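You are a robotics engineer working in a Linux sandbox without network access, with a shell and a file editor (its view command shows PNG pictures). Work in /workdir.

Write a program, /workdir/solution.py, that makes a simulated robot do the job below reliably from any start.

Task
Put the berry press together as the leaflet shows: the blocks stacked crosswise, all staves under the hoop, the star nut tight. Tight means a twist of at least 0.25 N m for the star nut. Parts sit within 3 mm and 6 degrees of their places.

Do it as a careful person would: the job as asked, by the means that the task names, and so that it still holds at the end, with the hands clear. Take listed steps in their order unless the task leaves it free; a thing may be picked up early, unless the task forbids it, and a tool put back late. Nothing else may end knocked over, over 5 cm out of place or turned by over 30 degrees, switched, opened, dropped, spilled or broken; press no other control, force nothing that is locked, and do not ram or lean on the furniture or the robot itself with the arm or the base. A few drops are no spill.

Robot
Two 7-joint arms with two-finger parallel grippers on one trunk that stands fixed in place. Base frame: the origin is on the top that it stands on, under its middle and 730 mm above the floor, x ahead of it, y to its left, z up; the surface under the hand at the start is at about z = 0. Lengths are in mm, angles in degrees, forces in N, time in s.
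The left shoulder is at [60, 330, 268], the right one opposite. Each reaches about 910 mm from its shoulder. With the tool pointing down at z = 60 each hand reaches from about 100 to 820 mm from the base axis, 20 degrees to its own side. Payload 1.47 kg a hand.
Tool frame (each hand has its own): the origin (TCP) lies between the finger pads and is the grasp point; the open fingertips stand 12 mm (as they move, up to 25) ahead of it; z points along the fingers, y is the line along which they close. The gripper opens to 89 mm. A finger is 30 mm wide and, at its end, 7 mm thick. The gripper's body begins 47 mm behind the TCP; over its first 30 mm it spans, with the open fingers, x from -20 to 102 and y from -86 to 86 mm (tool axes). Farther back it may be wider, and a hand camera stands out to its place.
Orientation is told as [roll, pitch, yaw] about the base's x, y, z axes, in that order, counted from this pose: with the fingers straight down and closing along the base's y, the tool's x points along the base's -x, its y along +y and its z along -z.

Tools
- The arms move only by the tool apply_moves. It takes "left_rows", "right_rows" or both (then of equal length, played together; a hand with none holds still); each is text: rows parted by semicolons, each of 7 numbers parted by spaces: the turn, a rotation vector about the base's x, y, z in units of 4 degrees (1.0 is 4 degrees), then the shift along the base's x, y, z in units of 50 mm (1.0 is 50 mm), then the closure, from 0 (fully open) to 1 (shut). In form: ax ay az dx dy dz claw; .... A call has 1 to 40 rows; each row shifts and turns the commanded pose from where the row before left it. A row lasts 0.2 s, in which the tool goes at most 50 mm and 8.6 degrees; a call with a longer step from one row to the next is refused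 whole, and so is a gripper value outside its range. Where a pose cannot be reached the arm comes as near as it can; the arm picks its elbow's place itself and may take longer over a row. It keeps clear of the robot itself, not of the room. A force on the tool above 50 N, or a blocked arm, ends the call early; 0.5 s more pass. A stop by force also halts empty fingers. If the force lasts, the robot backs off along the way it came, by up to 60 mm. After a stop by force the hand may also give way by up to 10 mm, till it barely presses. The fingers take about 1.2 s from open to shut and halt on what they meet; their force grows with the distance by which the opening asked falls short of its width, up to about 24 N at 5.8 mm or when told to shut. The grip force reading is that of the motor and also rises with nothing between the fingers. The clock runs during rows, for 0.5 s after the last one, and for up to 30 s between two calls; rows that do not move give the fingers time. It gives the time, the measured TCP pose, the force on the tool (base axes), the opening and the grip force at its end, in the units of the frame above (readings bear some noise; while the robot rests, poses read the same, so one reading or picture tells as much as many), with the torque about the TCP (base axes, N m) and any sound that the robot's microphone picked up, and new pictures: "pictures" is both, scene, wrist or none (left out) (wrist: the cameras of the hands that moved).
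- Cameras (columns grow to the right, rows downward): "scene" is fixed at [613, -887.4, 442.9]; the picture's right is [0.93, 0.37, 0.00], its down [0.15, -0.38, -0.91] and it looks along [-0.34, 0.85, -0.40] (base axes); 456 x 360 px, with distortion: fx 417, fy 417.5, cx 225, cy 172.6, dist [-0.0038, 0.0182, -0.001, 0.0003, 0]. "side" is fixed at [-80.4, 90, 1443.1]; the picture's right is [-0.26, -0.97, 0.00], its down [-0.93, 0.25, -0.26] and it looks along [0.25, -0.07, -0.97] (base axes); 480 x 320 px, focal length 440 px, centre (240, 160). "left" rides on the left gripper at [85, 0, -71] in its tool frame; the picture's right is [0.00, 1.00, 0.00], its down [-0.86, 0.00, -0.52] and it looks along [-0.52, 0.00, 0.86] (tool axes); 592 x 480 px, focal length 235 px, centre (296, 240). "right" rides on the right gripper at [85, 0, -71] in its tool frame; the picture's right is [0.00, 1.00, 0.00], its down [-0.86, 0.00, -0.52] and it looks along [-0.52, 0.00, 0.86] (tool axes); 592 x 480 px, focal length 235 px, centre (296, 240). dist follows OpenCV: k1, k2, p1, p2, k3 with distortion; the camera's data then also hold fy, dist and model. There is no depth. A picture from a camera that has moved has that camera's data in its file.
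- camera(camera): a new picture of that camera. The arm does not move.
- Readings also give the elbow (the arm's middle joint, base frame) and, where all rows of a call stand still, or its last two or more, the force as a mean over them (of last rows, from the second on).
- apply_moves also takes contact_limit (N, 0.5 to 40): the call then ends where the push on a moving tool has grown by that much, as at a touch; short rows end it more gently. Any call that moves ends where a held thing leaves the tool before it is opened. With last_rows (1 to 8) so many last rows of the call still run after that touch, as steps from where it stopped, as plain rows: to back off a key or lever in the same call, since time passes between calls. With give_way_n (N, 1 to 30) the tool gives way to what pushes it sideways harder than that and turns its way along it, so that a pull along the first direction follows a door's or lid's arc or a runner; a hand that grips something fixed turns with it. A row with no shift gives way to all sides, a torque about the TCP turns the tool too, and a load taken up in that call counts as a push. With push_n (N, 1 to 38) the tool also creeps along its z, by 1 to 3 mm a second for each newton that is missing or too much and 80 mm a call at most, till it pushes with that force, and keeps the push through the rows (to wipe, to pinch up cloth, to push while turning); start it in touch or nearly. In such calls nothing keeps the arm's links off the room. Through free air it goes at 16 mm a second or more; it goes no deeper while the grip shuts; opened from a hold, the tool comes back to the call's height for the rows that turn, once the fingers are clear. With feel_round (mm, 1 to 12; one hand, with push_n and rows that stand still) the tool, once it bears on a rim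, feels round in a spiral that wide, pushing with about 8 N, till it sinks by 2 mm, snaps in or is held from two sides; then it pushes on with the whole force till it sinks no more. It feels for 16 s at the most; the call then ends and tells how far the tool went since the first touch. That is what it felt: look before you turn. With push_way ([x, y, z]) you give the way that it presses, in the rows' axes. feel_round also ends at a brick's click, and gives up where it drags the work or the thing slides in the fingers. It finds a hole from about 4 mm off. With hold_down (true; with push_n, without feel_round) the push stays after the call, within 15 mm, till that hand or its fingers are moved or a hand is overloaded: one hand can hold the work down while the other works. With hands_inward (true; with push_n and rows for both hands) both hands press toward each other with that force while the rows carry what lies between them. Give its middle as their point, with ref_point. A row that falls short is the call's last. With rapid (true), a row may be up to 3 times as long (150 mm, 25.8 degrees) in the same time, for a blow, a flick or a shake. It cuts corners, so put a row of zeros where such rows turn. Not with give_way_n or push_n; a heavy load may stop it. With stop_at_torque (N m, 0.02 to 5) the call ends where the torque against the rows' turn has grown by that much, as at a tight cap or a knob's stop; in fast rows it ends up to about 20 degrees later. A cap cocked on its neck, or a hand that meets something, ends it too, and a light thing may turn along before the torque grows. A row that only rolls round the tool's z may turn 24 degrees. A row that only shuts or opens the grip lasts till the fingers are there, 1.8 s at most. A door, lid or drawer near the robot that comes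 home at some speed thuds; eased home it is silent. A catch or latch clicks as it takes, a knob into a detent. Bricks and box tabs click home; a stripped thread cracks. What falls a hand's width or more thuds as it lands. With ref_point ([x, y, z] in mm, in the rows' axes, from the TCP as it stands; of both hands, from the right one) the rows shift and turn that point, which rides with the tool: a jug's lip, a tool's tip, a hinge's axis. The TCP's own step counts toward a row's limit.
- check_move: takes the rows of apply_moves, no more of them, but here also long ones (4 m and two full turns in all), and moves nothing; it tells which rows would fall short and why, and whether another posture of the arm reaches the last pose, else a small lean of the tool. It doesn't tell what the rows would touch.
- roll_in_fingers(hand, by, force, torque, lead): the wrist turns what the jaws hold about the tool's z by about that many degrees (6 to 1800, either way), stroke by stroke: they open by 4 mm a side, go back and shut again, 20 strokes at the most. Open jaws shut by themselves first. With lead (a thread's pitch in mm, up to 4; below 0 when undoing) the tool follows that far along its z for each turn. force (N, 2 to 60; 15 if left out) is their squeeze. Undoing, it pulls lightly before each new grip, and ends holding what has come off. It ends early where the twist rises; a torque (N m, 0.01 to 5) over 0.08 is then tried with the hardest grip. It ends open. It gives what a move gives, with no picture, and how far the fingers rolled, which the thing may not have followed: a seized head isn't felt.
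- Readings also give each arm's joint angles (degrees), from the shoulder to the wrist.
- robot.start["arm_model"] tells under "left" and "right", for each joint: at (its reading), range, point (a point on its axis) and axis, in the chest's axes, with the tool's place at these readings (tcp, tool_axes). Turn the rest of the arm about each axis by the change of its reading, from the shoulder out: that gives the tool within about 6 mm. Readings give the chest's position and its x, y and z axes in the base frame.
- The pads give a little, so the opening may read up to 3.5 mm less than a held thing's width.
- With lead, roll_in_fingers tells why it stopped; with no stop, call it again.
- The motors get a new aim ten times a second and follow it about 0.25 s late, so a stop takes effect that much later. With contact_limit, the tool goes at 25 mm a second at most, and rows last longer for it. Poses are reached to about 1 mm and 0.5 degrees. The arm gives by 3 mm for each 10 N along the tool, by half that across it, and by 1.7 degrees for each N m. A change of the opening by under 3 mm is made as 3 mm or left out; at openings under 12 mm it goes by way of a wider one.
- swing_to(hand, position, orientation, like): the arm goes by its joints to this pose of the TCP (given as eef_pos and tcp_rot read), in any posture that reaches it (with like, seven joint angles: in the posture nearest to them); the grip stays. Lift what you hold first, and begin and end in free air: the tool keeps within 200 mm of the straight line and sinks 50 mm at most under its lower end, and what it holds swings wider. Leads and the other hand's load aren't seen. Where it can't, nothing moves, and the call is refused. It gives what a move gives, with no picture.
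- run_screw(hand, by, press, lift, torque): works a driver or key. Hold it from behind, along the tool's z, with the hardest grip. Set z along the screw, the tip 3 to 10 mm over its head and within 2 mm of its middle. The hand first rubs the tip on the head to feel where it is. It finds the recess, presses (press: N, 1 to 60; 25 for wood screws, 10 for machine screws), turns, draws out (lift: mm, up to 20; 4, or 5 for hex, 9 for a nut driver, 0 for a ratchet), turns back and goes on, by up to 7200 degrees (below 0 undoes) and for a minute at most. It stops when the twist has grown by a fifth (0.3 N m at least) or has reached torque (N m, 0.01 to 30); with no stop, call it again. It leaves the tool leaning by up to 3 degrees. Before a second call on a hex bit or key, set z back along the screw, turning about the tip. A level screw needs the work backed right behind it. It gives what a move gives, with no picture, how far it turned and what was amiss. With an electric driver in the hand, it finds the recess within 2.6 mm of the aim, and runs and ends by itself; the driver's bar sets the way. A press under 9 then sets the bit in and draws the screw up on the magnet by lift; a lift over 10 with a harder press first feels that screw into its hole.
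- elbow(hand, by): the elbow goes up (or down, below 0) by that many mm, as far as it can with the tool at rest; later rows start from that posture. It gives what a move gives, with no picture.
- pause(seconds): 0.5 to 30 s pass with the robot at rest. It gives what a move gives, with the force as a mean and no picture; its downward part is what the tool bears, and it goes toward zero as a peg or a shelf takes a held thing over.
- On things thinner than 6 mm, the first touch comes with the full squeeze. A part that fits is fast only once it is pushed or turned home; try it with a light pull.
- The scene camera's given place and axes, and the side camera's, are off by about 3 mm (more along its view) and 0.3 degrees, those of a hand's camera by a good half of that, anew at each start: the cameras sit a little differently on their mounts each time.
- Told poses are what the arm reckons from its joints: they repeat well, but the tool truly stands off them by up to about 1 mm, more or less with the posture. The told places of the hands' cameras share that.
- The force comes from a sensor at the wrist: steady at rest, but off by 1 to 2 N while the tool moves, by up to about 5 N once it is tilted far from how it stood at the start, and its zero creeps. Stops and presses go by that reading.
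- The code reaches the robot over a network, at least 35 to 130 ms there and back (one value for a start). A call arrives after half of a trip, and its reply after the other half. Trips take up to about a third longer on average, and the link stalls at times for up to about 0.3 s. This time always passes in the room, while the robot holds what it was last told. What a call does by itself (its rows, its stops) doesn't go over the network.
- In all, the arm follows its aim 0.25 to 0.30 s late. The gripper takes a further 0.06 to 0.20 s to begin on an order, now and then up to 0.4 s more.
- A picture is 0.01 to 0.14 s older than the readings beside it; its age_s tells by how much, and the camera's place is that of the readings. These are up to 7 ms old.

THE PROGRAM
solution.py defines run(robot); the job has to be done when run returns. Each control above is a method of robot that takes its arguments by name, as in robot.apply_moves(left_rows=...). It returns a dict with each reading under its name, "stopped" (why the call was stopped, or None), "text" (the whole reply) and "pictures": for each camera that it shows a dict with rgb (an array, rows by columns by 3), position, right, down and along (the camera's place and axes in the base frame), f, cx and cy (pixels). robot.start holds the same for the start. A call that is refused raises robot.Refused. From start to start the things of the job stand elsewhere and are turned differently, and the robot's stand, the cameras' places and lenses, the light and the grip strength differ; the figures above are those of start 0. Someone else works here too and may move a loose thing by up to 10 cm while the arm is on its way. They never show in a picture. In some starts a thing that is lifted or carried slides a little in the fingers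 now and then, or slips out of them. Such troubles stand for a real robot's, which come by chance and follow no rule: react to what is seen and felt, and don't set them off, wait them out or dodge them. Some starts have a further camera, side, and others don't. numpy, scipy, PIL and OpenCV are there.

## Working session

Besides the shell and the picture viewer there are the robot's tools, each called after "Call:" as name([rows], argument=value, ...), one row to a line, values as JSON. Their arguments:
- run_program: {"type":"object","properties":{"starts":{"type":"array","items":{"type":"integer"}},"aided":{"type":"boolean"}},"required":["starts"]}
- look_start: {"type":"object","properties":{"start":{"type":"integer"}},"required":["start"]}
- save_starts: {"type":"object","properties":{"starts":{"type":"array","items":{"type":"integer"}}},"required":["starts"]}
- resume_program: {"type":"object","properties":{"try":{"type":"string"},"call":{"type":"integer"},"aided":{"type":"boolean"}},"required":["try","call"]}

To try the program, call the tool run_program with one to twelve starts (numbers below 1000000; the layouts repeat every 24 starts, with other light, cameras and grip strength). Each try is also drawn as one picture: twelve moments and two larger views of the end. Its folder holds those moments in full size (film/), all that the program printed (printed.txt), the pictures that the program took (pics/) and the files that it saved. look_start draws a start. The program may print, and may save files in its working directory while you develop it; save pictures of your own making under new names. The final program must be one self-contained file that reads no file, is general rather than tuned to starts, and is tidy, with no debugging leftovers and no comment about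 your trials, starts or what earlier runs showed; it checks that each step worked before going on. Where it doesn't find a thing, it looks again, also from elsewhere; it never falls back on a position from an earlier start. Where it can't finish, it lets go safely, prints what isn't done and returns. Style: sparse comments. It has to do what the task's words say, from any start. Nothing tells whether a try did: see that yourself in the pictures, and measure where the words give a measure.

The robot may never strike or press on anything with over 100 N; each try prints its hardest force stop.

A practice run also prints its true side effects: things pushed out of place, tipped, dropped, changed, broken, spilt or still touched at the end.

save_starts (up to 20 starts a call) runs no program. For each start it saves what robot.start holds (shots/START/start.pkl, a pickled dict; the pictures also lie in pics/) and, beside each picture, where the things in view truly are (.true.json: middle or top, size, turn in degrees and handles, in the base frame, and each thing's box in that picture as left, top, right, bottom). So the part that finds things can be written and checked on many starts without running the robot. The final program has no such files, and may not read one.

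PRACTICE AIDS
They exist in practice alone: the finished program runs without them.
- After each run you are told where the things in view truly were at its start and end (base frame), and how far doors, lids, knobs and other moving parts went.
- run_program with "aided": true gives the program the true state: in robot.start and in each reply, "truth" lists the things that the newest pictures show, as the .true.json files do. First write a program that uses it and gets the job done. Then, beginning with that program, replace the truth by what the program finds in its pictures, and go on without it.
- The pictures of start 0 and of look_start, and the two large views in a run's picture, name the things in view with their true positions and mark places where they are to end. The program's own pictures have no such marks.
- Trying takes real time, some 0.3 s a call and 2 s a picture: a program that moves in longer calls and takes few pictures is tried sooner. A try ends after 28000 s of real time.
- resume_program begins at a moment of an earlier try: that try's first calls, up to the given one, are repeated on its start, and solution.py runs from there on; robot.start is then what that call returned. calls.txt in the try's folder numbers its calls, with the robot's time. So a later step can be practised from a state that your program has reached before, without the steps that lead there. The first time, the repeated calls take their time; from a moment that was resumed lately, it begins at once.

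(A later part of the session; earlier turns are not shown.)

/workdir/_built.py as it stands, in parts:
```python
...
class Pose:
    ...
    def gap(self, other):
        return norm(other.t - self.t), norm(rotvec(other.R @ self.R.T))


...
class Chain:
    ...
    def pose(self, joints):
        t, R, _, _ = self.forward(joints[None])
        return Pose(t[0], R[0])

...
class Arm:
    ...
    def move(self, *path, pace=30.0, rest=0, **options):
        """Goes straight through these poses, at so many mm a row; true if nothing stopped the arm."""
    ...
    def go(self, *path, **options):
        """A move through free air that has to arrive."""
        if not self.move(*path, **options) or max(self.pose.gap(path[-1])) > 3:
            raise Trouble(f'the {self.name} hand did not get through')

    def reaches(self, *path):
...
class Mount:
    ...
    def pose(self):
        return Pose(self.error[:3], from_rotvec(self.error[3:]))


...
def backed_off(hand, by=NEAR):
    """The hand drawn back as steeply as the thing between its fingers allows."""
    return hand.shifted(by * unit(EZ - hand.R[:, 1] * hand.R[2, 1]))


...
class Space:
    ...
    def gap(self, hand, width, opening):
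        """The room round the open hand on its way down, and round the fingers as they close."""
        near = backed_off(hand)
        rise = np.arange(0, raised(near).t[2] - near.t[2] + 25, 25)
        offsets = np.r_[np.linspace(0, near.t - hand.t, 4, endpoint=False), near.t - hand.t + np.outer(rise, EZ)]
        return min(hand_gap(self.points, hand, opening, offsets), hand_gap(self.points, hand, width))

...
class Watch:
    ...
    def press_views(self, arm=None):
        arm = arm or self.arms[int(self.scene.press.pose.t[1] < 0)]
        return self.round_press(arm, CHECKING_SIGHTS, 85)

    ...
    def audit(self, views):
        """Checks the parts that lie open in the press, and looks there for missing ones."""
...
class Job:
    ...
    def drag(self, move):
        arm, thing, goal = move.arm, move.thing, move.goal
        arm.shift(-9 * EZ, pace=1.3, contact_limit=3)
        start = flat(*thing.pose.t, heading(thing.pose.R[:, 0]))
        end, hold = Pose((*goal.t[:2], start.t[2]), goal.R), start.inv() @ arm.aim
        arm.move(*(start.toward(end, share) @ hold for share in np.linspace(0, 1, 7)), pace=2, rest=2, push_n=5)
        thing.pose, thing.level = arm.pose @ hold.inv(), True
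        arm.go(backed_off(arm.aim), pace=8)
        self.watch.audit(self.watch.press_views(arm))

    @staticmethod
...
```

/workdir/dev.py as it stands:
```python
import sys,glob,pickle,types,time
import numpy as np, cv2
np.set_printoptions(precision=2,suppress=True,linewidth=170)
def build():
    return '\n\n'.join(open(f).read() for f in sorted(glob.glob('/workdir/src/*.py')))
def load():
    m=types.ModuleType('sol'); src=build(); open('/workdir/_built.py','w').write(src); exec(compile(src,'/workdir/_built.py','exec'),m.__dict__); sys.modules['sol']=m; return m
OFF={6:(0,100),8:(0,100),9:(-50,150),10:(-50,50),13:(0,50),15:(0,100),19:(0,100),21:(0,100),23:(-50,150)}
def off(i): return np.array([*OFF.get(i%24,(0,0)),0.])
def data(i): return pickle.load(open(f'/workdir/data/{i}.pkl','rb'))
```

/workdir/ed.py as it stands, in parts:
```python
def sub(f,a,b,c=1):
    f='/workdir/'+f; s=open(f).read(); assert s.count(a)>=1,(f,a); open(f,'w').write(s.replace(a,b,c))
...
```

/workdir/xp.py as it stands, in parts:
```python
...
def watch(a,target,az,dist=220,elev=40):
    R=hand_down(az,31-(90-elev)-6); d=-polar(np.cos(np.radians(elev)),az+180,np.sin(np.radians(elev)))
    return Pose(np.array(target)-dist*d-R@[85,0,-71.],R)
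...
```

```bash
cd /workdir && cat src/c_shapes.py src/e_search.py
```

```text
# ---------------------------------------------------------------- shapes

MAT, MAT_HALF = 8.0, vec(163.5, 419)
SLOT_RADIUS, SLOT_FLOOR, RING_TOP, SPINDLE_TOP = 64.0, 28.2, 43.0, 125.3
NUT_HEIGHT = 47.0


class Shape:
    """A thing's edges (to see it), skin points (to keep clear of it) and inner boxes (which hide others)."""

    def __init__(self, name, count=1, colour=None, convincing=0.5):
        self.name, self.count, self.colour, self.convincing = name, count, colour, convincing
        self.points, self.tangents, self.skin = np.empty((3, 0, 3))
        self.faces, self.solids = np.empty((2, 0, 2, 3))
        self.smooth = np.empty(0, bool)

    def line(self, start, end, faces, step, smooth=False):
        length = norm(end - start)
        count = max(4 if length > 10 else 1, round(length / step))
        self.points = np.r_[self.points, start + np.outer((np.arange(count) + 0.5) / count, end - start)]
        self.tangents = np.r_[self.tangents, [unit(end - start)] * count]
        self.faces = np.r_[self.faces, [faces] * count]
        self.smooth = np.r_[self.smooth, [smooth] * count]

    def wall(self, corners, low, high, step=5.0):
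        """A round wall, which shows an edge only where it turns away from the eye."""
        outward = unit(np.cross(np.roll(corners, -1, 0) - corners, EZ))
        for corner, faces in zip(corners, zip(np.roll(outward, 1, 0), outward)):
            self.line(corner + low * EZ, corner + high * EZ, faces, step, smooth=True)
        return self

    def outline(self, corners, z, step=6.0, up=EZ, closed=True):
        """A level edge that runs with the material on its left."""
        corners = corners + z * EZ
        for a, b in list(zip(corners, np.roll(corners, -1, 0)))[:None if closed else -1]:
            outward = unit(np.cross(b - a, EZ))
            self.line(a, b, (up, outward), step)
        return self

    def pad(self, corners, low, high, step=4.0):
        """Skin on the walls and the top of a convex prism."""
        middle = corners.mean(0)
        rim = np.concatenate([np.linspace(a, b, int(norm(b - a) / step) + 1, endpoint=False)
                              for a, b in zip(corners, np.roll(corners, -1, 0))])
        walls = [rim + z * EZ for z in np.linspace(low, high, int((high - low) / step / 1.5) + 2)]
        rings = np.linspace(0, 1, int(norm(rim - middle).min() / step / 2) + 1, endpoint=False)
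        top = [middle + share * (rim[::2] - middle) + high * EZ for share in rings]
        self.skin = np.concatenate([self.skin, *walls, *top])
        return self

    def rings(self, radii, z):
        self.skin = np.concatenate([self.skin] + [circle(radius, step=4) + z * EZ for radius in radii])
        return self

    def solid(self, half_x, half_y, low, high, x=0.0, y=0.0):
        self.solids = np.r_[self.solids, [[(x, y, (low + high) / 2), (half_x, half_y, (high - low) / 2)]]]
        return self

    def middle(self):
        return (self.skin.min(0) + self.skin.max(0)) / 2

    def radius(self):
        return norm(self.skin - self.middle).max()

    def core(self):
        """Points a little under the skin."""
        inside = self.middle + np.clip(self.skin - self.middle, -self.inset, self.inset)
        return inside[::1 + len(inside) // 300]

    def inset(self):
        return np.maximum(np.ptp(self.skin, axis=0) / 2 - 3, 0)

    def box(self, size, step=7.0, skin_step=4.0, rounding=0.6):
        self.half = vec(*size) / 2
        x, y, z = self.half - rounding
        corners = oblong(x, y)
        self.outline(corners, z, step).outline(corners, -z, step, up=-EZ)
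        for corner in corners:
            self.line(corner - z * EZ, corner + z * EZ, np.diag(np.sign(corner))[:2], step)
        x, y, z = self.half
        return self.pad(oblong(x, y), -z, z, skin_step).solid(x, y, -z, z)


def wooden(low, high, r, g, b):
    hue = np.degrees(np.arctan2(g - b, r - g))
    return np.sum((hue > low) & (hue < high) & (r - b > 0.07 * (r + g + b))) / (0.9 * len(r) + 1)


def colourless(r, g, b):
    return np.sum(np.abs(r - b) < 0.1 * (r + g + b + 30)) / (0.42 * len(r) + 1)


def oblong(x, y):
    return vec((x, y, 0), (-x, y, 0), (-x, -y, 0), (x, -y, 0))


def circle(radius, first=0.0, last=360.0, step=5.0):
    count = max(12, int(np.radians(abs(last - first)) * radius / step))
    return polar(radius, np.linspace(first, last, count, endpoint=abs(last - first) < 360))


def make_press():
    press = Shape('base', convincing=0.3)
    press.outline(circle(79.1, step=8), RING_TOP, 8).outline(polar(54.2, np.arange(360, 0, -18)), RING_TOP, 9)
    for k in range(10):
        slot = flat(0, 0, 0, 36 * k)(oblong(6.35, 15.9)[::-1] + SLOT_RADIUS * EX)
        press.outline(slot, RING_TOP, 7)
    press.outline(circle(97.2, -168, 168, 8), 41.2, 8, closed=False)
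    press.outline(circle(91.7, 168, -168, 8), 41.2, 8, closed=False)
    for side in (-1, 1):
        wall = oblong(12, 2) + vec(-109, 15.5 * side, 0)
        press.outline(wall, 41.2, 4).pad(wall, 25, 42)
    press.wall(circle(4.9), 50, SPINDLE_TOP - 2, 8).outline(circle(4.8), SPINDLE_TOP).pad(circle(5), SLOT_FLOOR, SPINDLE_TOP)
    press.pad(circle(97), 10, SLOT_FLOOR).rings((54, 62, 70, 79, 92, 97), RING_TOP).rings((54, 97), 36)
    return press.solid(68, 68, 15, SLOT_FLOOR)


def make_plate():
    arc = circle(50.7, 1, 179)
    notch = vec((-14.9, 0.7, 0), (-5.7, 12.15, 0), (5.7, 12.15, 0), (14.9, 0.7, 0))
    outline = np.r_[arc, notch]
    return Shape('half plate', 2, convincing=0.46).outline(outline, 16).outline(outline, 0, 7, up=-EZ).pad(arc, 0, 16).solid(32, 12, 0, 16, y=25)


def make_nut():
    angles = np.arange(0, 360, 7.5)
    lobes = polar(22.9 + 1.83 * np.cos(np.radians(6 * angles)), angles)
    nut = Shape('star nut', 1, colourless, 0.35).outline(lobes, 46).outline(lobes, 30.5, up=-EZ).outline(circle(13, step=4), 0, up=-EZ)
    nut.wall(circle(13, step=4), 1, 21, 4).wall(polar(24.6, np.arange(0, 360, 60)), 32, 45, 4)
    return nut.pad(lobes, 28, NUT_HEIGHT).pad(circle(13), 0, 28).solid(14, 14, 28, 45).solid(20, 6, 31, 45).solid(6, 20, 31, 45)


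def make_rack():
    rack = Shape('rack', 2, convincing=0.42).box((270, 32, 20), 10, rounding=0)
    for k in range(-2, 3):
        rack.outline(oblong(16.5, 6.7)[::-1] + 54 * k * EX, 10, 8)
    return rack


PRESS, PLATE, NUT, RACK = make_press(), make_plate(), make_nut(), make_rack()
STRAINER = Shape('strainer').outline(circle(52), 3).outline(circle(10.6, step=3), 19).outline(circle(6.1)[::-1], 19)
STRAINER.pad(circle(52), 0, 3).pad(circle(10.6), 3, 19).solid(36, 36, 0, 3)
DISC = Shape('thrust disc').outline(circle(29, step=3), 10).outline(circle(29, step=4), 0, up=-EZ)
DISC.outline(circle(8)[::-1], 10).pad(circle(29), 0, 10).solid(20, 20, 0, 10)
HOOP = Shape('hoop').outline(circle(77.6), 18).outline(circle(56.5)[::-1], 18).outline(circle(77.6, step=8), 0, 8, up=-EZ)
HOOP.rings([77.6], 0).rings([77.6], 9).rings((56.5, 67, 77.6), 18)
BLOCK = Shape('block', 4, functools.partial(wooden, 4, 35)).box((74, 22, 26), 6)
STAVE = Shape('stave', 10, functools.partial(wooden, 22, 80), 0.53).box((31, 12, 100), 6, rounding=0.75)
BOARD = Shape('leaflet', convincing=0.42).box((420, 305, 4), 12, 5, 0).solid(210, 150, -80, 1)
BOARD_SLOPE = 60.0
UNDERLAY = Shape('mat', convincing=0.3).outline(oblong(*MAT_HALF), MAT, 15)
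UNDERLAY.skin = Shape('rim').outline(oblong(*MAT_HALF), MAT, 4).points



def make_stand():
    """The robot's camera mast and the feet of its arms."""
    stand = Shape('stand').pad(circle(46), 0, 55).pad(oblong(74, 26) - 6 * EX, 60, 105, 6).pad(circle(30) - 30 * EX, 100, 300, 8)
    for y in (-330, 330):
        stand.pad(circle(64) + (60, y, 0), 0, 13).pad(circle(52) + (60, y, 0), 13, 150, 6)
        stand.pad(circle(64) + (60, y, 0), 150, 330, 8).solid(42, 42, 14, 300, 60, y)
    return stand.solid(32, 32, 0, 85).solid(74, 26, 85, 104, -6)


STAND = make_stand()


class Thing:
    def __init__(self, shape, pose, score=0.0):
        self.shape, self.pose, self.score = shape, pose, score
        self.seat, self.moves, self.level = None, 0, False

    @property
    def skin(self):
        return self.pose(self.shape.skin)

    @property
    def middle(self):
        return self.pose(self.shape.middle)


def hand_boxes(opening):
    """Middles and half sizes of the boxes that enclose the gripper; the first four are the fingers."""
    gap, tip = opening / 2, reach(opening)
    spans = [((-15, side * gap, tip - back), (15, side * (gap + thick), tip - front))
             for front, back, thick in ((0, 10, 7), (10, 40, 12)) for side in (-1, 1)]
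    spans += [((-15, side * min(gap, 20), -60), (15, side * (gap + thick), tip - front))
              for front, thick in ((40, 24), (55, 41)) for side in (-1, 1)]
    spans += [((-20, -53, -72), (26, 53, -47)), ((-28, -53, -85), (30, 53, -72)), ((-38, -53, -160), (38, 53, -85)),
              ((-58, -18, -115), (-35, 18, -80)), ((70, -15, -98), (104, 15, -60)), ((35, -8, -125), (85, 8, -85))]
    spans = np.array(spans, float)
    return spans.mean(1), np.abs(spans[:, 1] - spans[:, 0]) / 2


CORNERS = np.array(list(itertools.product((-1, 1), repeat=3)), float)


def hand_corners(opening):
    middles, halves = hand_boxes(opening)
    return middles[:, None] + halves[:, None] * CORNERS
# ---------------------------------------------------------------- finding things

def edge_lines(views, region, top):
    """Straight edges in space, from pairs of views and borne out by the others."""
    low, high = np.r_[region[0], -6], np.r_[region[1], top]
    eyes = np.array([view.pose.t for view in views])
    lines, owners = [], []
    for a, view in enumerate(views):
        rays = view.segments
        apart = norm(eyes - eyes[a])
        for b in [b for b in np.argsort(apart) if apart[b] > 40][:7]:
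            other = views[b].segments
            planes = unit(np.cross(other[:, 0], other[:, 1]))
            depth = (planes @ (eyes[b] - eyes[a])) / (rays @ planes.T + 1e-9)
            height = eyes[a, 2] + depth * rays[:, :, 2:]
            crossing = np.abs(unit(np.cross(rays[:, 0], rays[:, 1])) @ planes.T) < 0.985
            i, j = np.nonzero(((height > low[2]) & (height < top) & (depth > 0)).all(1) & crossing)
            ends = eyes[a] + depth[i, :, j][..., None] * rays[i]
            first, last = unit(other[j, 0]), unit(other[j, 1])
            place = np.einsum('nkj,nj->nk', unit(ends - eyes[b]) - first[:, None], last - first) / norm(last - first)[:, None] ** 2
            shared = np.minimum(place.max(1), 1) - np.maximum(place.min(1), 0)
            keep = (shared > 0.6 * np.maximum(np.ptp(place, axis=1), 1)) & ((ends > low) & (ends < high)).all((1, 2))
            keep &= norm(ends[:, 0] - ends[:, 1]) > 35
            lines.append(ends[keep])
            owners.append(a * 10000 + i[keep])
    lines, owners = np.concatenate(lines + [np.empty((0, 2, 3))]), np.concatenate(owners + [[]])
    way = lines[:, 1] - lines[:, 0]
    points = lines[:, :1] + np.linspace(0.08, 0.92, 8)[:, None] * way[:, None]
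    total, seen = support(views, points.reshape(-1, 3), np.repeat(unit(way), 8, 0))
    score = total.reshape(-1, 8).sum(1) / (seen.reshape(-1, 8).sum(1) + 8)
    order = np.argsort(-score)
    order = order[np.sort(np.unique(owners[order], return_index=True)[1])]
    kept = np.empty((0, 2, 3))
    for line in lines[order[score[order] > 0.3]]:
        if not (np.minimum(norm(kept - line).max(1), norm(kept - line[::-1]).max(1)) < 5).any():
            kept = np.r_[kept, [line]]
    return kept


def box_seeds(views, shape, lines, ceiling):
    """For each line, the best pose of a box that has it as a long edge."""
    long_axis = int(shape.half.argmax())
    axes = np.roll(np.eye(3), -long_axis, 1)
    length, wide, thick = shape.half @ axes
    lengths = norm(lines[:, 1] - lines[:, 0])
    t, R, owners = [], [], []
    for k in np.flatnonzero((lengths > 0.9 * length) & (lengths < 2.2 * length)):
        start, end = lines[k]
        d = unit(end - start)
        u = unit(np.cross(d, EZ if abs(d[2]) < 0.9 else EX))
        across = polar(1, np.arange(0, 360, 10)) @ np.array([u, np.cross(d, u), d])
        frames = np.stack([np.tile(d, (36, 1)), across, np.cross(d, across)], 2)
        middles = [(start + end) / 2] if lengths[k] > 2 * length - 8 else [start + d * length, end - d * length]
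        for middle, side in itertools.product(middles, (-1, 1)):
            centres = middle + frames @ vec(0, wide, side * thick)
            lowest = centres[:, 2] - np.abs(frames[:, 2]) @ (length, wide, thick)
            rests = (lowest > -6) & (lowest < ceiling)
            t.append(centres[rests])
            R.append(frames[rests] @ axes.T)
            owners.append(np.full(rests.sum(), k))
    if not t:
        return []
    t, R, owners = np.concatenate(t), np.concatenate(R), np.concatenate(owners)
    scores = rough_scores(views, shape, t, R, stride=5)
    order = np.argsort(-scores)
    order = order[np.sort(np.unique(owners[order], return_index=True)[1])]
    return [Thing(shape, Pose(t[k], R[k]), scores[k]) for k in order]


def board_seeds(views, lines):
    seeds = []
    for start, end in lines:
        uphill = unit(end - start) * np.sign(end[2] - start[2])
        if abs(90 - angle(uphill, EZ) - BOARD_SLOPE) < 6 and norm(end - start) > 60:
            R = turn(EZ, heading(uphill) - 90) @ turn(EX, BOARD_SLOPE)
            foot = start + uphill * (3 - start[2]) / uphill[2]
            seeds += [Pose(foot + R @ (BOARD.half * (side, 1, -1)), R) for side in (-1, 1)]
    scores = rough_scores(views, BOARD, np.array([p.t for p in seeds]), np.array([p.R for p in seeds]))
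    return [Thing(BOARD, pose, score) for pose, score in zip(seeds, scores)]


class Planes:
    """Evidence for level edges at given heights, on a grid over a region."""

    CELL, WAYS = 2.5, 8

    def __init__(self, views, region):
        self.views, self.maps = views, {}
        self.grid = np.stack(np.meshgrid(*(np.arange(a, b, self.CELL) for a, b in zip(*region)), [0.0], indexing='ij'), -1)[:, :, 0]

    def at(self, z):
        if z not in self.maps:
            points = self.grid.reshape(-1, 3) + z * EZ
            sums = [support(self.views, points, np.tile(polar(1, k * 180 / self.WAYS), (len(points), 1))) for k in range(self.WAYS)]
            self.maps[z] = np.array([total / (seen + 0.7) for total, seen in sums]).reshape(self.WAYS, *self.grid.shape[:2])
        return self.maps[z]

    def seeds(self, shape, R, z, yaws, count):
        """The best poses of the shape, turned by R and then by each yaw, with its top outline at z."""
        points, tangents = shape.points @ R.T, shape.tangents @ R.T
        level = np.abs(tangents[:, 2]) < 0.1
        heights, numbers = np.unique(points[level, 2].round() + 1e-3, return_counts=True)
        top = heights[np.argmax(numbers + heights * 0.1)]
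        pick = np.flatnonzero(level & (np.abs(points[:, 2] - top) < 3))
        pick = pick[::1 + len(pick) // 60]
        rim = int(norm(points[pick, :2]).max() / self.CELL) + 2
        evidence = np.pad(self.at(z), ((0, 0), (rim, rim), (rim, rim)))
        rows, columns = self.grid.shape[:2]
        scores = np.zeros((len(yaws), rows, columns), np.float32)
        for score, yaw in zip(scores, yaws):
            cells = np.rint(points[pick] @ turn(EZ, yaw).T / self.CELL).astype(int) + rim
            ways = np.rint((heading(tangents[pick].T) + yaw) * self.WAYS / 180).astype(int) % self.WAYS
            for (i, j, _), k in zip(cells, ways):
                score += evidence[k, i:i + rows, j:j + columns]
        best = scores.max(0) / len(pick)
        i, j = np.nonzero((best == cv2.dilate(best, np.ones((7, 7)))) & (best > 0.15))
        return [Thing(shape, Pose(self.grid[i[k], j[k]] + (z - top) * EZ, turn(EZ, yaws[scores[:, i[k], j[k]].argmax()]) @ R), best[i[k], j[k]])
                for k in np.argsort(-best[i, j])[:count]]


def usual_rests(shape):
    """Turn, height of the top outline and yaws to try, for the ways in which the shape usually lies."""
    upright, half_turn = np.eye(3), np.arange(0, 180, 7.5)
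    return {PRESS: [(upright, 50, np.arange(0, 36, 6))],
            UNDERLAY: [(upright, 8, np.arange(-10, 11))],
            RACK: [(upright, 26, np.arange(0, 180, 3))],
            STRAINER: [(upright, 8, [0])],
            DISC: [(upright, 16, [0]), (upright, 8, [0])],
            HOOP: [(upright, 26, [0]), (upright, 16, [0])],
            NUT: [(upright, 50, np.arange(0, 60, 10))],
            PLATE: [(upright, z, np.arange(0, 360, 7.5)) for z in (16, 26)],
            BLOCK: [(R, 26, half_turn) for R in (upright, turn(EX, 90))],
            STAVE: [(upright, 104, half_turn), (turn(EX, 90), 16, half_turn)]}[shape]


def odd_rests(shape):
    tilts = {NUT: (0, 75, 90, 180), STRAINER: (0, 15, 155), HOOP: (0, 15, 180), DISC: (0, 20, 90), PLATE: (0, 15)}
    return [turn(EY, tilt) for tilt in tilts.get(shape, ())]


def overlap(a, b, depth=4.0):
    """Whether two things would have to pass through each other."""
    if UNDERLAY in (a.shape, b.shape):
        return a.shape is b.shape
    if norm(a.middle - b.middle) > a.shape.radius + b.shape.radius:
        return False
    if {a.shape, b.shape} == {RACK, STAVE} and abs(a.pose.R[2, 2] * b.pose.R[2, 2]) > 0.95:
        return False
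    for first, second in ((a, b), (b, a)):
        points = second.pose.local(first.pose(first.shape.core))
        if any((box_distance(points - middle, half) < 3 - depth).any() for middle, half in second.shape.solids):
            return True
    return a.shape is b.shape and norm(a.middle - b.middle) < 9


def alike(a, b):
    if norm(a.pose.t - b.pose.t) > 7:
        return False
    return (np.abs(np.sum(a.pose.R * b.pose.R, 0)) > 0.95).all()


def polish(thing, views, others):
    """Tries the poses next to this one in which a box matches nearly as well."""
    k = int(thing.shape.half.argmax())
    along, wide, thick = np.roll(np.eye(3), -k, 0)
    tries = [Pose(R=turn(along, a)) for a in (90, 25, -25)] + [Pose(5 * s * way) for s in (-1, 1) for way in (along, wide, thick)]
    for change in tries:
        rival = Thing(thing.shape, thing.pose @ change)
        fit(rival, views, [o for o in others if o is not thing], spans=(5, 4, 3, 2, 2))
        if rival.score > thing.score + 0.01 and rival.skin[:, 2].min() > -5:
            thing.pose, thing.score = rival.pose, rival.score


class Search:
    """Looks for things anywhere in a region that these views show, where they rest about as high as one of the floors."""

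    def __init__(self, views, region, floors=(0,)):
        self.views, self.region, self.floors = views, region, floors
        self.planes, self.ceiling = Planes(views, region), max(floors) + 45

    def rests(self, thing):
        return thing.shape is UNDERLAY or -5 < thing.skin[:, 2].min() < self.ceiling

    def lines(self):
        return edge_lines(self.views, self.region, 290)

    def seeds(self, shape):
        if shape is BOARD:
            return board_seeds(self.views, self.lines)
        seeds = [seed for R, z, yaws in usual_rests(shape) for floor in self.floors
                 for seed in self.planes.seeds(shape, R, z + floor, yaws, 20 * shape.count)]
        if shape in (BLOCK, STAVE):
            seeds += box_seeds(self.views, shape, self.lines[self.lines[:, :, 2].max(1) < self.ceiling + 90], self.ceiling)
        return seeds

    def stray_seeds(self, shape, known, floor):
        """Poses, lying any way round, where there are edges that no known thing accounts for."""
        grid, busy = self.planes.grid, self.planes.at(floor + 20).max(0)
        taken = np.concatenate([t.pose(t.shape.points) if t.shape is UNDERLAY else t.skin for t in known])
        busy = cv2.GaussianBlur(busy * (cKDTree(taken[:, :2]).query(grid[..., :2])[0] > (0 if floor else 10)), (0, 0), 6)
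        i, j = np.nonzero(busy == cv2.dilate(busy, np.ones((17, 17))))
        turns = np.array([turn(EZ, yaw) @ R for R in odd_rests(shape) for yaw in range(0, 360, 15)])
        centres = -turns @ shape.middle
        centres[:, 2] = floor + 4 - (turns[:, 2] @ shape.skin.T).min(1)
        steps = vec(*itertools.product(range(-16, 17, 4), range(-16, 17, 4), [0]))
        seeds = []
        for k in np.argsort(-busy[i, j])[:10]:
            spot = grid[i[k], j[k]]
            views = sorted((v for v in self.views if v.shows(spot[None])[0]), key=lambda v: norm(v.pose.t - spot))[:4]
            t, R = (spot + steps[:, None] + centres).reshape(-1, 3), np.tile(turns, (len(steps), 1, 1))
            scores = rough_scores(views, shape, t, R, 1 + len(shape.points) // 70)
            seeds += [Thing(shape, Pose(t[n], R[n]), scores[n]) for n in np.argsort(-scores)[:12]]
        return seeds

    def choose(self, seeds, count, known):
        """The best matches, count at the most, that leave room for the known things and each other."""
        tried, found = [], []
        for seed in sorted(seeds, key=lambda thing: -thing.score):
            if len(tried) >= 10 + 12 * count or seed.score < 0.25:
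                break
            crowd = sum(norm(seed.pose.t - other.pose.t) < 20 for other in tried)
            if crowd < 4 and not any(alike(seed, other) for other in tried) and not any(overlap(seed, other, 6) for other in known):
                tried.append(seed)
        for thing in tried:
            fit(thing, self.views, known, LEVEL if thing.shape in (PRESS, UNDERLAY) else ANY)
        tried = [t for t in tried if t.shape is BOARD or (t.pose.t[:2] == np.clip(t.pose.t[:2], *self.region)).all()]
        while len(found) < count:
            tried = [t for t in tried if t.score > 0.2 and self.rests(t) and not any(overlap(t, other) for other in found[-1:] or known)]
            for thing in tried:
                if found and norm(thing.pose.t - found[-1].pose.t) < 150:
                    rate(thing, self.views, known + found)
            best = max(tried, key=lambda thing: thing.score, default=None)
            if best is not None and best.shape in (BLOCK, STAVE):
                polish(best, self.views, known + found)
            if best is None or best.score < best.shape.convincing:
                break
            found.append(best)
        return found

    def find(self, shape, count, known, hints=()):
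        found = self.choose(self.seeds(shape) + [Thing(shape, hint.pose, 1.0) for hint in hints if hint.shape is shape], count, known)
        if len(found) < count and odd_rests(shape):
            seeds = [seed for floor in self.floors for seed in self.stray_seeds(shape, known + found, floor)]
            found += self.choose(seeds, count - len(found), known + found)
        return found
```

```bash
cd /workdir && cat src/d_vision.py; cat ed.py brief lg rl.py
```

```text
# ---------------------------------------------------------------- vision

BINS = 12
NOISE = 4.0


class Mount:
    """How a hand camera sits, against the place that is told for it."""

    SPREAD = vec(1.5, 1.5, 2.5, 0.2, 0.2, 0.2)

    def __init__(self):
        self.error, self.white = np.zeros(6), np.ones(3)

    @property
    def pose(self):
        return Pose(self.error[:3], from_rotvec(self.error[3:]))


class View:
    def __init__(self, picture, mount, tool, opening):
        self.told = Pose(picture['position'], np.c_[picture['right'], picture['down'], picture['along']])
        self.f, self.centre = picture['f'], vec(picture['cx'], picture['cy']) - 0.5
        self.mount, self.tool = mount, tool
        self.rgb = np.ascontiguousarray(picture['rgb'])
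        self.free = np.pad(np.ones(np.subtract(self.rgb.shape[:2], 10), bool), 5)
        self.mask(*tool(hand_corners(opening)[:10]))

    @property
    def pose(self):
        return self.told @ self.mount.pose

    def project(self, points):
        p = self.pose.local(points)
        return self.centre + self.f * p[..., :2] / np.maximum(p[..., 2:], 1)

    def shows(self, points):
        u, v = np.clip(self.project(points).round(), 0, vec(*self.free.shape[::-1]) - 1).astype(int).T
        return self.free[v, u] & (norm(self.pose.t - points) < 600)

    def colours(self, points):
        u, v = self.project(points).round().astype(int).T
        return self.image[v, u]

    def rays(self, pixels):
        return np.c_[(pixels - self.centre) / self.f, np.ones(len(pixels))] @ self.pose.R.T

    def mask(self, *bodies):
        """Leaves out what these convex bodies hide."""
        covered = np.zeros(self.free.shape, np.uint8)
        for points in bodies:
            cv2.fillConvexPoly(covered, cv2.convexHull(self.project(points).round().astype(np.int32)), 1)
        self.free &= cv2.dilate(covered, np.ones((5, 5), np.uint8)) == 0

    def image(self):
        return cv2.GaussianBlur(self.rgb.astype(np.float32), (0, 0), 0.6)

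    def edges(self):
        """For each direction, how much an edge is at or near each pixel."""
        image = cv2.GaussianBlur(self.image, (0, 0), 0.6)
        gx, gy = (cv2.Scharr(image, cv2.CV_32F, k, 1 - k, scale=1 / 32) for k in (1, 0))
        xx, yy, xy = (cv2.GaussianBlur(v[..., 0] + v[..., 1] + v[..., 2], (0, 0), 0.6) for v in (gx * gx, gy * gy, gx * gy))
        across, power = np.arctan2(2 * xy, xx - yy) / 2, np.hypot(2 * xy, xx - yy)
        v, u = np.indices(power.shape, np.float32)
        du, dv = np.cos(across), np.sin(across)
        ridge = power / (power + NOISE ** 2)
        for side in (-1, 1):
            ridge *= power >= cv2.remap(power, u + side * du, v + side * dv, cv2.INTER_LINEAR)
        ridge, across = (255 * ridge).astype(np.uint8), (np.degrees(across) % 180).astype(np.uint8)
        maps = []
        for k in range(BINS):
            agreement = 255 * np.sin(np.radians(np.arange(256) + 0.5) - k * np.pi / BINS) ** 16
            thin = cv2.multiply(ridge, cv2.LUT(across, agreement.astype(np.uint8)), scale=1 / 255)
            for share in (0.95, 0.7, 0.5):
                thin = np.maximum(thin, cv2.convertScaleAbs(cv2.dilate(thin, np.ones((3, 3), np.uint8)), alpha=share))
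            maps.append(thin)
        return np.array(maps)

    def segments(self):
        """Straight edges, each as the rays through its two ends."""
        found = [cv2.createLineSegmentDetector(quant=1.2).detect(self.rgb[..., k].copy())[0] for k in (0, 1)]
        ends = np.concatenate([f.reshape(-1, 2, 2) for f in found if f is not None] + [np.empty((0, 2, 2))])
        u, v = ends.mean(1).astype(int).T
        ends = ends[(norm(ends[:, 0] - ends[:, 1]) > 18) & self.free[v, u]]
        twin = np.triu(np.abs(ends[:, None] - ends).max((2, 3)) < 2.5, 1).any(0)
        return self.rays(ends[~twin].reshape(-1, 2)).reshape(-1, 2, 3)


def support(views, points, tangents, faces=None, smooth=None):
    """Edge evidence for these edge elements, summed over the views, and the number of views that show each."""
    total, seen = np.zeros((2, len(points)), np.float32)
    points, tangents = points.astype(np.float32), tangents.astype(np.float32)
    for view in views:
        camera = view.pose
        R, ray = camera.R.astype(np.float32), points - camera.t.astype(np.float32)
        x, y, z = (ray @ R).T
        z = np.maximum(z, 1)
        u, v = x / z * view.f + np.float32(view.centre[0] + 0.5), y / z * view.f + np.float32(view.centre[1] + 0.5)
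        rows, columns = view.free.shape
        i = np.flatnonzero((u > 0) & (u < columns) & (v > 0) & (v < rows) & (z < 520))
        i = i[view.free[v[i].astype(int), u[i].astype(int)]]
        if faces is not None:
            first, second = np.einsum('nkj,nj->kn', faces[i], ray[i]) < 0
            i = i[np.where(smooth[i], first ^ second, first | second)]
        a, b, c = (tangents[i] @ R).T
        direction = np.arctan2(b - y[i] / z[i] * c, a - x[i] / z[i] * c)
        total[i] += view.edges[np.rint(direction * (BINS / np.pi)).astype(int) % BINS, v[i].astype(int), u[i].astype(int)]
        seen[i] += 1
    return total / 255, seen


def rough_scores(views, shape, t, R, stride=1):
    pick = slice(None, None, stride)
    scores = []
    for k in range(0, len(t), 2000):
        back = R[k:k + 2000].transpose(0, 2, 1).astype(np.float32)
        points, tangents = shape.points[pick] @ back + t[k:k + 2000, None], shape.tangents[pick] @ back
        faces = shape.faces[pick].reshape(-1, 3).astype(np.float32) @ back
        smooth = np.tile(shape.smooth[pick], len(back))
        total, seen = support(views, points.reshape(-1, 3), tangents.reshape(-1, 3), faces.reshape(-1, 2, 3), smooth)
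        size = points.shape[1]
        scores.append(total.reshape(-1, size).sum(1) / (seen.reshape(-1, size).sum(1) + size / 4))
    return np.concatenate(scores) if scores else np.empty(0)


def hidden(eyes, points, things):
    """Which of the points the things hide from the eye that goes with each."""
    result = np.zeros(len(points), bool)
    for thing in things:
        start, way = thing.pose.local(points), (eyes - points) @ thing.pose.R
        way = np.where(np.abs(way) < 1e-6, 1e-6, way)
        for middle, half in thing.shape.solids:
            a, b = (middle - half - start) / way, (middle + half - start) / way
            near, far = np.minimum(a, b).max(1), np.maximum(a, b).min(1)
            result |= (near < far) & (far > 0.01) & (near < 1)
    return result


def around(thing, others):
    return [o for o in others if o is not thing and norm(o.pose.t - thing.pose.t) < 220 + o.shape.radius]


class Match:
    """A thing's edge points that the views should show, and the picture edges found next to them."""

    def __init__(self, thing, views, others=()):
        self.thing, self.views = thing, views
        shape, pose = thing.shape, thing.pose
        points, faces = pose(shape.points), shape.faces @ pose.R.T
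        self.cameras = [view.pose for view in views]
        chosen = []
        for k, (view, camera) in enumerate(zip(views, self.cameras)):
            facing = np.einsum('nkj,nj->nk', faces, unit(camera.t - points))
            ok = view.shows(points) & np.where(shape.smooth, facing.prod(1) < 0, facing.max(1) > 0.05)
            ok &= np.abs(np.sum(unit(camera.t - points) * (shape.tangents @ pose.R.T), 1)) < 0.96
            chosen.append(np.c_[np.full(ok.sum(), k), np.flatnonzero(ok)])
        self.view, self.index = np.concatenate(chosen).T
        eyes = np.array([camera.t for camera in self.cameras])
        clear = ~hidden(eyes[self.view], points[self.index], around(thing, others) + [thing] * (shape is NUT))
        self.view, self.index = self.view[clear], self.index[clear]

    def measure(self, span):
        """Seeks the edges up to span pixels off; sets their offsets, weights and pull on the points."""
        shape, pose = self.thing.shape, self.thing.pose
        R = np.array([camera.R for camera in self.cameras])[self.view]
        f = vec(*(view.f for view in self.views))[self.view, None]
        self.points = pose(shape.points[self.index])
        self.local = p = np.einsum('nj,njk->nk', self.points - np.array([c.t for c in self.cameras])[self.view], R)
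        t = np.einsum('nj,njk->nk', shape.tangents[self.index] @ pose.R.T, R)
        xy = p[:, :2] / p[:, 2:]
        along = unit(t[:, :2] - xy * t[:, 2:])
        across = along[:, ::-1] * (-1, 1)
        self.local_pull = np.c_[across, -np.sum(across * xy, 1)] * f / p[:, 2:]
        self.pull = np.einsum('njk,nk->nj', R, self.local_pull)
        steps = np.arange(-int(2 * span) - 4, int(2 * span) + 5) / 2
        spots = f * xy + np.array([view.centre for view in self.views])[self.view]
        grid = spots[:, None, None] + vec(-1.5, 0, 1.5)[:, None, None] * along[:, None, None] + steps[:, None] * across[:, None, None]
        grid = grid.astype(np.float32)
        patch = np.empty((len(p), 3, len(steps), 3), np.float32)
        for k in np.unique(self.view):
            mine = self.view == k
            strip = cv2.remap(self.views[k].image, grid[mine].reshape(mine.sum(), -1, 2), None, cv2.INTER_LINEAR)
            patch[mine] = strip.reshape(mine.sum(), 3, -1, 3)
        profile = patch.mean(1)
        slope = np.sum(((profile[:, 3:] - profile[:, :-3]) / 1.5) ** 2, 2)
        drift = np.sum(((patch[:, 2] - patch[:, 0]) / 3) ** 2, 2)[:, 2:-3]
        before, peak, after = slope[:, :-2], slope[:, 1:-1], slope[:, 2:]
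        offsets = steps[2:-3] + 0.25 + 0.25 * np.clip((after - before) / (2 * peak - before - after + 1e-6), -1, 1)
        quality = peak / (peak + 4 * drift + NOISE ** 2) * ((peak >= before) & (peak > after))
        liking = quality * (peak + 1) ** 0.1 / (1 + (offsets / (0.6 * span)) ** 2)
        best = np.arange(len(p)), liking.argmax(1)
        self.offset, self.quality = offsets[best], quality[best]
        self.weight = self.quality / (1 + (self.offset / (0.4 * span)) ** 2) ** (1 if span > 2.5 else 2)
        self.closeness = (quality / (1 + (offsets / 1.1) ** 4)).max(1)
        return self

    def jacobian(self):
        return np.c_[self.pull, np.radians(np.cross(self.points - self.thing.pose.t, self.pull))]

    @property
    def score(self):
        return self.closeness.sum() / (len(self.closeness) + 15)

    def score_across(self, axis):
        """The score of those edges that a shift across this axis would move."""
        weights = 1 - (unit(self.pull) @ axis) ** 2
        return weights @ self.closeness / (weights.sum() + 1)

    @property
    def coverage(self):
        return len(self.index) / np.sum(~self.thing.shape.smooth)


ANY = vec(20, 20, 20, 20, 20, 20)
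LEVEL = vec(20, 20, 5, 0.01, 0.01, 20)
SLIDING = vec(3, 3, 0.01, 0.01, 0.01, 1)
EDGE_SPREAD = 1.0


def fit(thing, views, others=(), spread=ANY, spans=(6, 6, 4, 4, 3, 2, 2), axes=np.eye(3)):
    """Moves the thing onto its edges, as far as the spread (mm and degrees about the axes) lets it."""
    origin, frame = thing.pose, np.kron(np.eye(2), axes)
    prior = frame @ np.diag(spread ** -2.0) @ frame.T
    for k, span in enumerate(spans):
        if k % 3 == 0:
            match = Match(thing, views, others)
        if len(match.index) < 10:
            break
        J, weight = match.measure(span).jacobian(), match.weight / EDGE_SPREAD ** 2
        moved = np.r_[thing.pose.t - origin.t, rotvec(thing.pose.R @ origin.R.T)]
        step = np.linalg.solve(J.T * weight @ J + prior + 0.02 * np.eye(6), J.T * weight @ match.offset - prior @ moved)
        thing.pose = Pose(thing.pose.t + step[:3], from_rotvec(step[3:]) @ thing.pose.R)
    return rate(thing, views, others)


def rate(thing, views, others=()):
    match = Match(thing, views, others)
    thing.score = match.measure(2).score * tint(thing, views, others) if len(match.index) else 0.0
    return match


def tint(thing, views, others):
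    """How well the thing's inside has its colour in the pictures."""
    if thing.shape.colour is None:
        return 1.0
    points, eyes, places, colours = thing.pose(thing.shape.core[::7]), [], [], []
    for view in views:
        shown = points[view.shows(points)]
        eyes.append(np.broadcast_to(view.pose.t, shown.shape))
        places.append(shown)
        colours.append(view.colours(shown) / view.mount.white)
    open_to_view = ~hidden(np.concatenate(eyes), np.concatenate(places), around(thing, others))
    return min(1.0, thing.shape.colour(*np.concatenate(colours)[open_to_view].T))


def calibrate(things, views, others, spreads):
    """Fits the things and the cameras' mounts together."""
    mounts = list({id(view.mount): view.mount for view in views}.values())
    owner = np.array([mounts.index(view.mount) for view in views])
    prior = np.concatenate([Mount.SPREAD] * len(mounts) + spreads) ** -2.0
    for span in (5, 4, 3, 3, 2, 2, 2):
        H, g = np.diag(prior), np.zeros(len(prior))
        g[:6 * len(mounts)] = -prior[:6 * len(mounts)] * np.concatenate([m.error for m in mounts])
        for k, thing in enumerate(things, len(mounts)):
            match = Match(thing, views, others)
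            if not len(match.index):
                continue
            J = np.zeros((len(match.index), len(prior)))
            J[:, 6 * k:6 * k + 6] = match.measure(span).jacobian()
            camera = -np.c_[match.local_pull, np.radians(np.cross(match.local, match.local_pull))]
            for m in range(len(mounts)):
                J[:, 6 * m:6 * m + 6] = camera * (owner[match.view] == m)[:, None]
            H += J.T * match.weight @ J
            g += J.T * match.weight @ match.offset
        steps = np.linalg.solve(H, g).reshape(-1, 6)
        for mount, step in zip(mounts, steps):
            mount.error += step
        for thing, step in zip(things, steps[len(mounts):]):
            thing.pose = Pose(thing.pose.t + step[:3], from_rotvec(step[3:]) @ thing.pose.R)


def balance(views, mat):
    """Takes the grey mat as each camera's white."""
    points = mat.pose(vec(*itertools.product(range(-140, 141, 20), range(-400, 401, 20), [MAT])))
    for mount in {view.mount for view in views}:
        colours = np.concatenate([view.colours(points[view.shows(points)]) for view in views if view.mount is mount]) + 1
        shares = colours / colours.mean(1, keepdims=True)
        mount.white = np.median(shares[np.ptp(shares, axis=1) < 0.35], 0)
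def sub(f,a,b,c=1):
    f='/workdir/'+f; s=open(f).read(); assert s.count(a)>=1,(f,a); open(f,'w').write(s.replace(a,b,c))
def between(f,a,b,new):
    f='/workdir/'+f; s=open(f).read(); i=s.index(a); j=s.index(b,i) if b else len(s); open(f,'w').write(s[:i]+new+s[j:])
A,B,C,D,E,F,G,H,I,J=['src/'+n+'.py' for n in 'a_base b_arm c_shapes d_vision e_search f_plan g_scene h_pilot i_watch j_job'.split()]
#!/bin/bash
# brief run... : troubles and odd things
for r in "$@"; do echo "== $r"; awk '
/TROUBLE|REFUSED|FIND|GONE|AUDIT|ABORT|CRASH|END|REPLAN|SOUND|NOT SEATED|PLAN failed|NUT TOP|LOOSE|SURVEY/ {print substr($0,1,190); next}
/LOWER/ { for(i=1;i<=NF;i++) if($i=="calls" && $(i+1)>3) print substr($0,1,150); next}
/ PLAN / { if ($0 ~ /ASIDE/ && $0 !~ /PLAN staves/) print substr($0,1,190); else { match($0,/ [0-9.]+s /); if (substr($0,RSTART+1,RLENGTH-3)+0>15) print substr($0,1,190)} }
/ CHECK .* seated \(/ { match($0,/seated \([0-9.]+ [0-9.]+/); split(substr($0,RSTART+8,RLENGTH-8),a," "); if (a[1]>2.0||a[2]>3) print substr($0,1,160)}
' runs/$r/log.txt; done
#!/bin/bash
# lg run from to [all]
f=runs/$1/log.txt
if [ -n "$4" ]; then awk -v a=$2 -v b=$3 '$1>=a && $1<=b' $f | cut -c1-200; else awk -v a=${2:-0} -v b=${3:-99999} '$1>=a && $1<=b' $f | grep -v '^.\{15\}       \.' | grep -v "press moved\|CHECK [lr][ei][fg]" | cut -c1-200; fi
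from vt import *
import glob,os
def f1(v): return '('+' '.join('%.1f'%x for x in np.ravel(v))+')'
class FR:
    def __init__(s,st): s.start=st
def state(run,n):
    f=[f for f in sorted(glob.glob(f'runs/{run}/ov/*.state')) if int(os.path.basename(f)[:4])<=n][-1]
    d=pickle.load(open(f,'rb')); J=Job(FR(d['start'])); J.scene.things[:]=[]
    for n,t,R,sc,lv,mv,seat in d['things']:
        k=Thing(SH[n],Pose(t,R),sc); k.level,k.moves=lv,mv; k.seat=STAGES[seat[0][0]].seats[seat[0][1]] if seat else None; J.scene.things.append(k)
    for a,e in zip(J.arms,d['arms']):
        a.mount.error,a.mount.white,a.claw,a.aim,a.width=e['error'],e['white'],e['claw'],Pose(*e['aim']),e['width']
    return J
def view(run,n,J=None):
    d=pickle.load(open(f'runs/{run}/ov/%04d.view'%n,'rb')); t,R=d['told']
    if J: m=J.arms[HANDS.index(d['hand'])].mount
    else: m=Mount(); m.error,m.white=d['error'],d['white']
    v=View(dict(position=t,right=R[:,0],down=R[:,1],along=R[:,2],f=d['f'],cx=d['centre'][0]+.5,cy=d['centre'][1]+.5,rgb=cv2.imdecode(d['jpg'],1)),m,Pose(*d['tool']),d['opening']); v.truth=d['truth']; v.hand=d['hand']; v.n=n
    return v
def numbers(run): return [int(os.path.basename(f)[:4]) for f in sorted(glob.glob(f'runs/{run}/ov/*.view'))]
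def near(J,p,shape=None): return min([t for t in J.scene.things if shape in (None,t.shape)],key=lambda t:norm(t.middle-p))
def scene_at(run,n):
    """job with the scene as it was at view n, and the view"""
    d=pickle.load(open(f'runs/{run}/ov/%04d.view'%n,'rb')); J=state(run,max(n,int(os.path.basename(sorted(glob.glob(f'runs/{run}/ov/*.state'))[0])[:4])))
    J.scene.things[:]=[]
    for nm,t,R,lv,seat in d['things']:
        k=Thing(SH[nm],Pose(t,R)); k.level=lv; k.seat=seat or None; J.scene.things.append(k)
    v=view(run,n,J); arm=J.arms[HANDS.index(d['hand'])]; arm.pose=arm.aim=v.tool; arm.opening=d['opening']; arm.load=None
    if d['hold']:
        nm,t,R,TR=d['hold']; arm.hold=Pose(t,R); arm.load=near(J,(v.tool@arm.hold)(SH[nm].middle),SH[nm]); arm.load.pose=v.tool@arm.hold
        arm.taken=Way(Pose(R=TR),Grasp(Pose(),0),0)
    return J,arm,v
NAME={'round strainer':STRAINER,'half pressing plate':PLATE,'press block':BLOCK,'red thrust disc':DISC,'basket stave':STAVE}
def err(t,truth):
    L=[k for k in truth if NAME.get(k['name']) is t.shape]
    if not L: return None
    k=min(L,key=lambda k:norm(np.array(k['centre'])-t.middle)); e=t.middle-k['centre']
    return e if norm(e)<30 else None
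```

```bash
cd /workdir && cp -r src /tmp/src_ctx9 && python - <<'E'
from ed import *
sub(B,"""        if not self.move(*path, **options) or max(self.pose.gap(path[-1])) > 3:
            raise""","""        if not self.move(*path, **options) or max(self.pose.gap(path[-1])) > 3:
            self.aim = self.pose
            raise""")
sub(J,"""        arm.go(backed_off(arm.aim), pace=8)
        self.watch.audit(self.watch.press_views(arm))
""","""        arm.move(backed_off(arm.aim), pace=8)
        arm.aim = arm.pose
        self.watch.audit(self.watch.press_views(arm))
""")
sub(C,"points\n\n\n\ndef make_stand","points\n\n\ndef make_stand")
import dev
open('solution.py','w').write(dev.build())
E
python -m pyflakes solution.py 2>&1 | head; awk 'length>130' solution.py | wc -l; python -c "import solution"
```

```text
python3.13: No module named pyflakes
20
```

Call:
run_program(starts=[40,41])

```text
start 40: the program ran to its end; ended at 1373 s after 708 calls; force stops 0; side effects: none; picture: runs/041_start40/film.png
truly, at the start (base frame, mm): round strainer middle [360.0, 110.0, 18.0], turned -90.0 degrees; half pressing plate middle [399.0, 298.0, 16.0], turned -122.0 degrees; half pressing plate middle [306.0, 260.0, 16.0], turned -90.0 degrees; press block middle [193.0, 293.0, 21.0], turned -157.0 degrees; press block middle [157.0, -34.0, 11.0], turned 85.0 degrees; press block middle [105.0, -97.0, 13.0], turned 117.0 degrees; press block middle [198.0, -387.0, 21.0], turned -158.0 degrees; red thrust disc middle [390.0, -245.0, 13.0], turned -90.0 degrees; basket stave middle [493.0, 22.0, 58.0], turned -159.0 degrees; basket stave middle [558.0, 58.0, 24.0], turned -111.0 degrees; basket stave middle [535.0, 223.0, 50.0], turned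 -78.0 degrees; basket stave middle [364.0, 205.0, 58.0], turned 173.0 degrees; basket stave middle [587.0, 311.0, 6.0], turned -99.0 degrees; basket stave middle [555.0, -160.0, 6.0], turned -22.0 degrees; basket stave middle [530.0, -46.0, 50.0], turned -106.0 degrees; basket stave middle [446.0, -350.0, 58.0], turned -89.0 degrees
truly, at the end (base frame, mm): round strainer middle [340.0, -75.0, 45.0], turned 128.0 degrees; half pressing plate middle [315.0, -75.0, 48.0], turned 90.0 degrees; half pressing plate middle [366.0, -76.0, 48.0], turned -91.0 degrees; press block middle [319.0, -76.0, 95.0], turned 91.0 degrees; press block middle [361.0, -75.0, 95.0], turned 90.0 degrees; press block middle [340.0, -53.0, 69.0], turned -180.0 degrees; press block middle [340.0, -95.0, 69.0], turned -180.0 degrees; red thrust disc middle [340.0, -75.0, 113.0], turned -60.0 degrees; basket stave middle [392.0, -38.0, 86.0], turned 126.0 degrees; basket stave middle [404.0, -75.0, 86.0], turned 90.0 degrees; basket stave middle [359.0, -14.0, 86.0], turned -18.0 degrees; basket stave middle [288.0, -112.0, 86.0], turned 126.0 degrees; basket stave middle [320.0, -14.0, 86.0], turned -162.0 degrees; basket stave middle [320.0, -135.0, 86.0], turned 162.0 degrees; basket stave middle [360.0, -135.0, 86.0], turned -161.0 degrees; basket stave middle [391.0, -113.0, 86.0], turned 55.0 degrees
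The press is put together and the star nut is tight.

start 41: the program ran to its end; ended at 1255 s after 613 calls; force stops 0; side effects: none; picture: runs/041_start41/film.png
truly, at the start (base frame, mm): round strainer middle [398.0, 102.0, 18.0], turned -101.0 degrees; half pressing plate middle [391.0, 260.0, 16.0], turned -90.0 degrees; half pressing plate middle [298.0, 340.0, 16.0], turned 17.0 degrees; press block middle [170.0, 225.0, 19.0], turned -151.0 degrees; press block middle [150.0, 44.0, 11.0], turned -103.0 degrees; press block middle [161.0, -169.0, 18.0], turned 144.0 degrees; press block middle [146.0, -393.0, 17.0], turned -150.0 degrees; red thrust disc middle [490.0, -98.0, 13.0], turned 172.0 degrees; basket stave middle [498.0, 90.0, 58.0], turned 88.0 degrees; basket stave middle [506.0, 31.0, 58.0], turned -8.0 degrees; basket stave middle [412.0, 341.0, 58.0], turned 53.0 degrees; basket stave middle [530.0, 273.0, 50.0], turned -56.0 degrees; basket stave middle [545.0, 211.0, 50.0], turned 95.0 degrees; basket stave middle [554.0, -5.0, 33.0], turned -178.0 degrees; basket stave middle [559.0, -202.0, 21.0], turned 91.0 degrees; basket stave middle [470.0, -343.0, 58.0], turned -90.0 degrees
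truly, at the end (base frame, mm): round strainer middle [340.0, -75.0, 45.0], turned -131.0 degrees; half pressing plate middle [366.0, -75.0, 48.0], turned -89.0 degrees; half pressing plate middle [315.0, -75.0, 48.0], turned 91.0 degrees; press block middle [339.0, -55.0, 69.0], turned 0.0 degrees; press block middle [361.0, -76.0, 95.0], turned 90.0 degrees; press block middle [340.0, -97.0, 69.0], turned 0.0 degrees; press block middle [319.0, -76.0, 95.0], turned 90.0 degrees; red thrust disc middle [340.0, -76.0, 113.0], turned 82.0 degrees; basket stave middle [404.0, -75.0, 86.0], turned 90.0 degrees; basket stave middle [289.0, -113.0, 86.0], turned -54.0 degrees; basket stave middle [359.0, -14.0, 86.0], turned -18.0 degrees; basket stave middle [276.0, -75.0, 86.0], turned -90.0 degrees; basket stave middle [392.0, -37.0, 86.0], turned 126.0 degrees; basket stave middle [320.0, -136.0, 86.0], turned 162.0 degrees; basket stave middle [320.0, -14.0, 86.0], turned -162.0 degrees; basket stave middle [359.0, -136.0, 86.0], turned 18.0 degrees
The press is put together and the star nut is tight.
```

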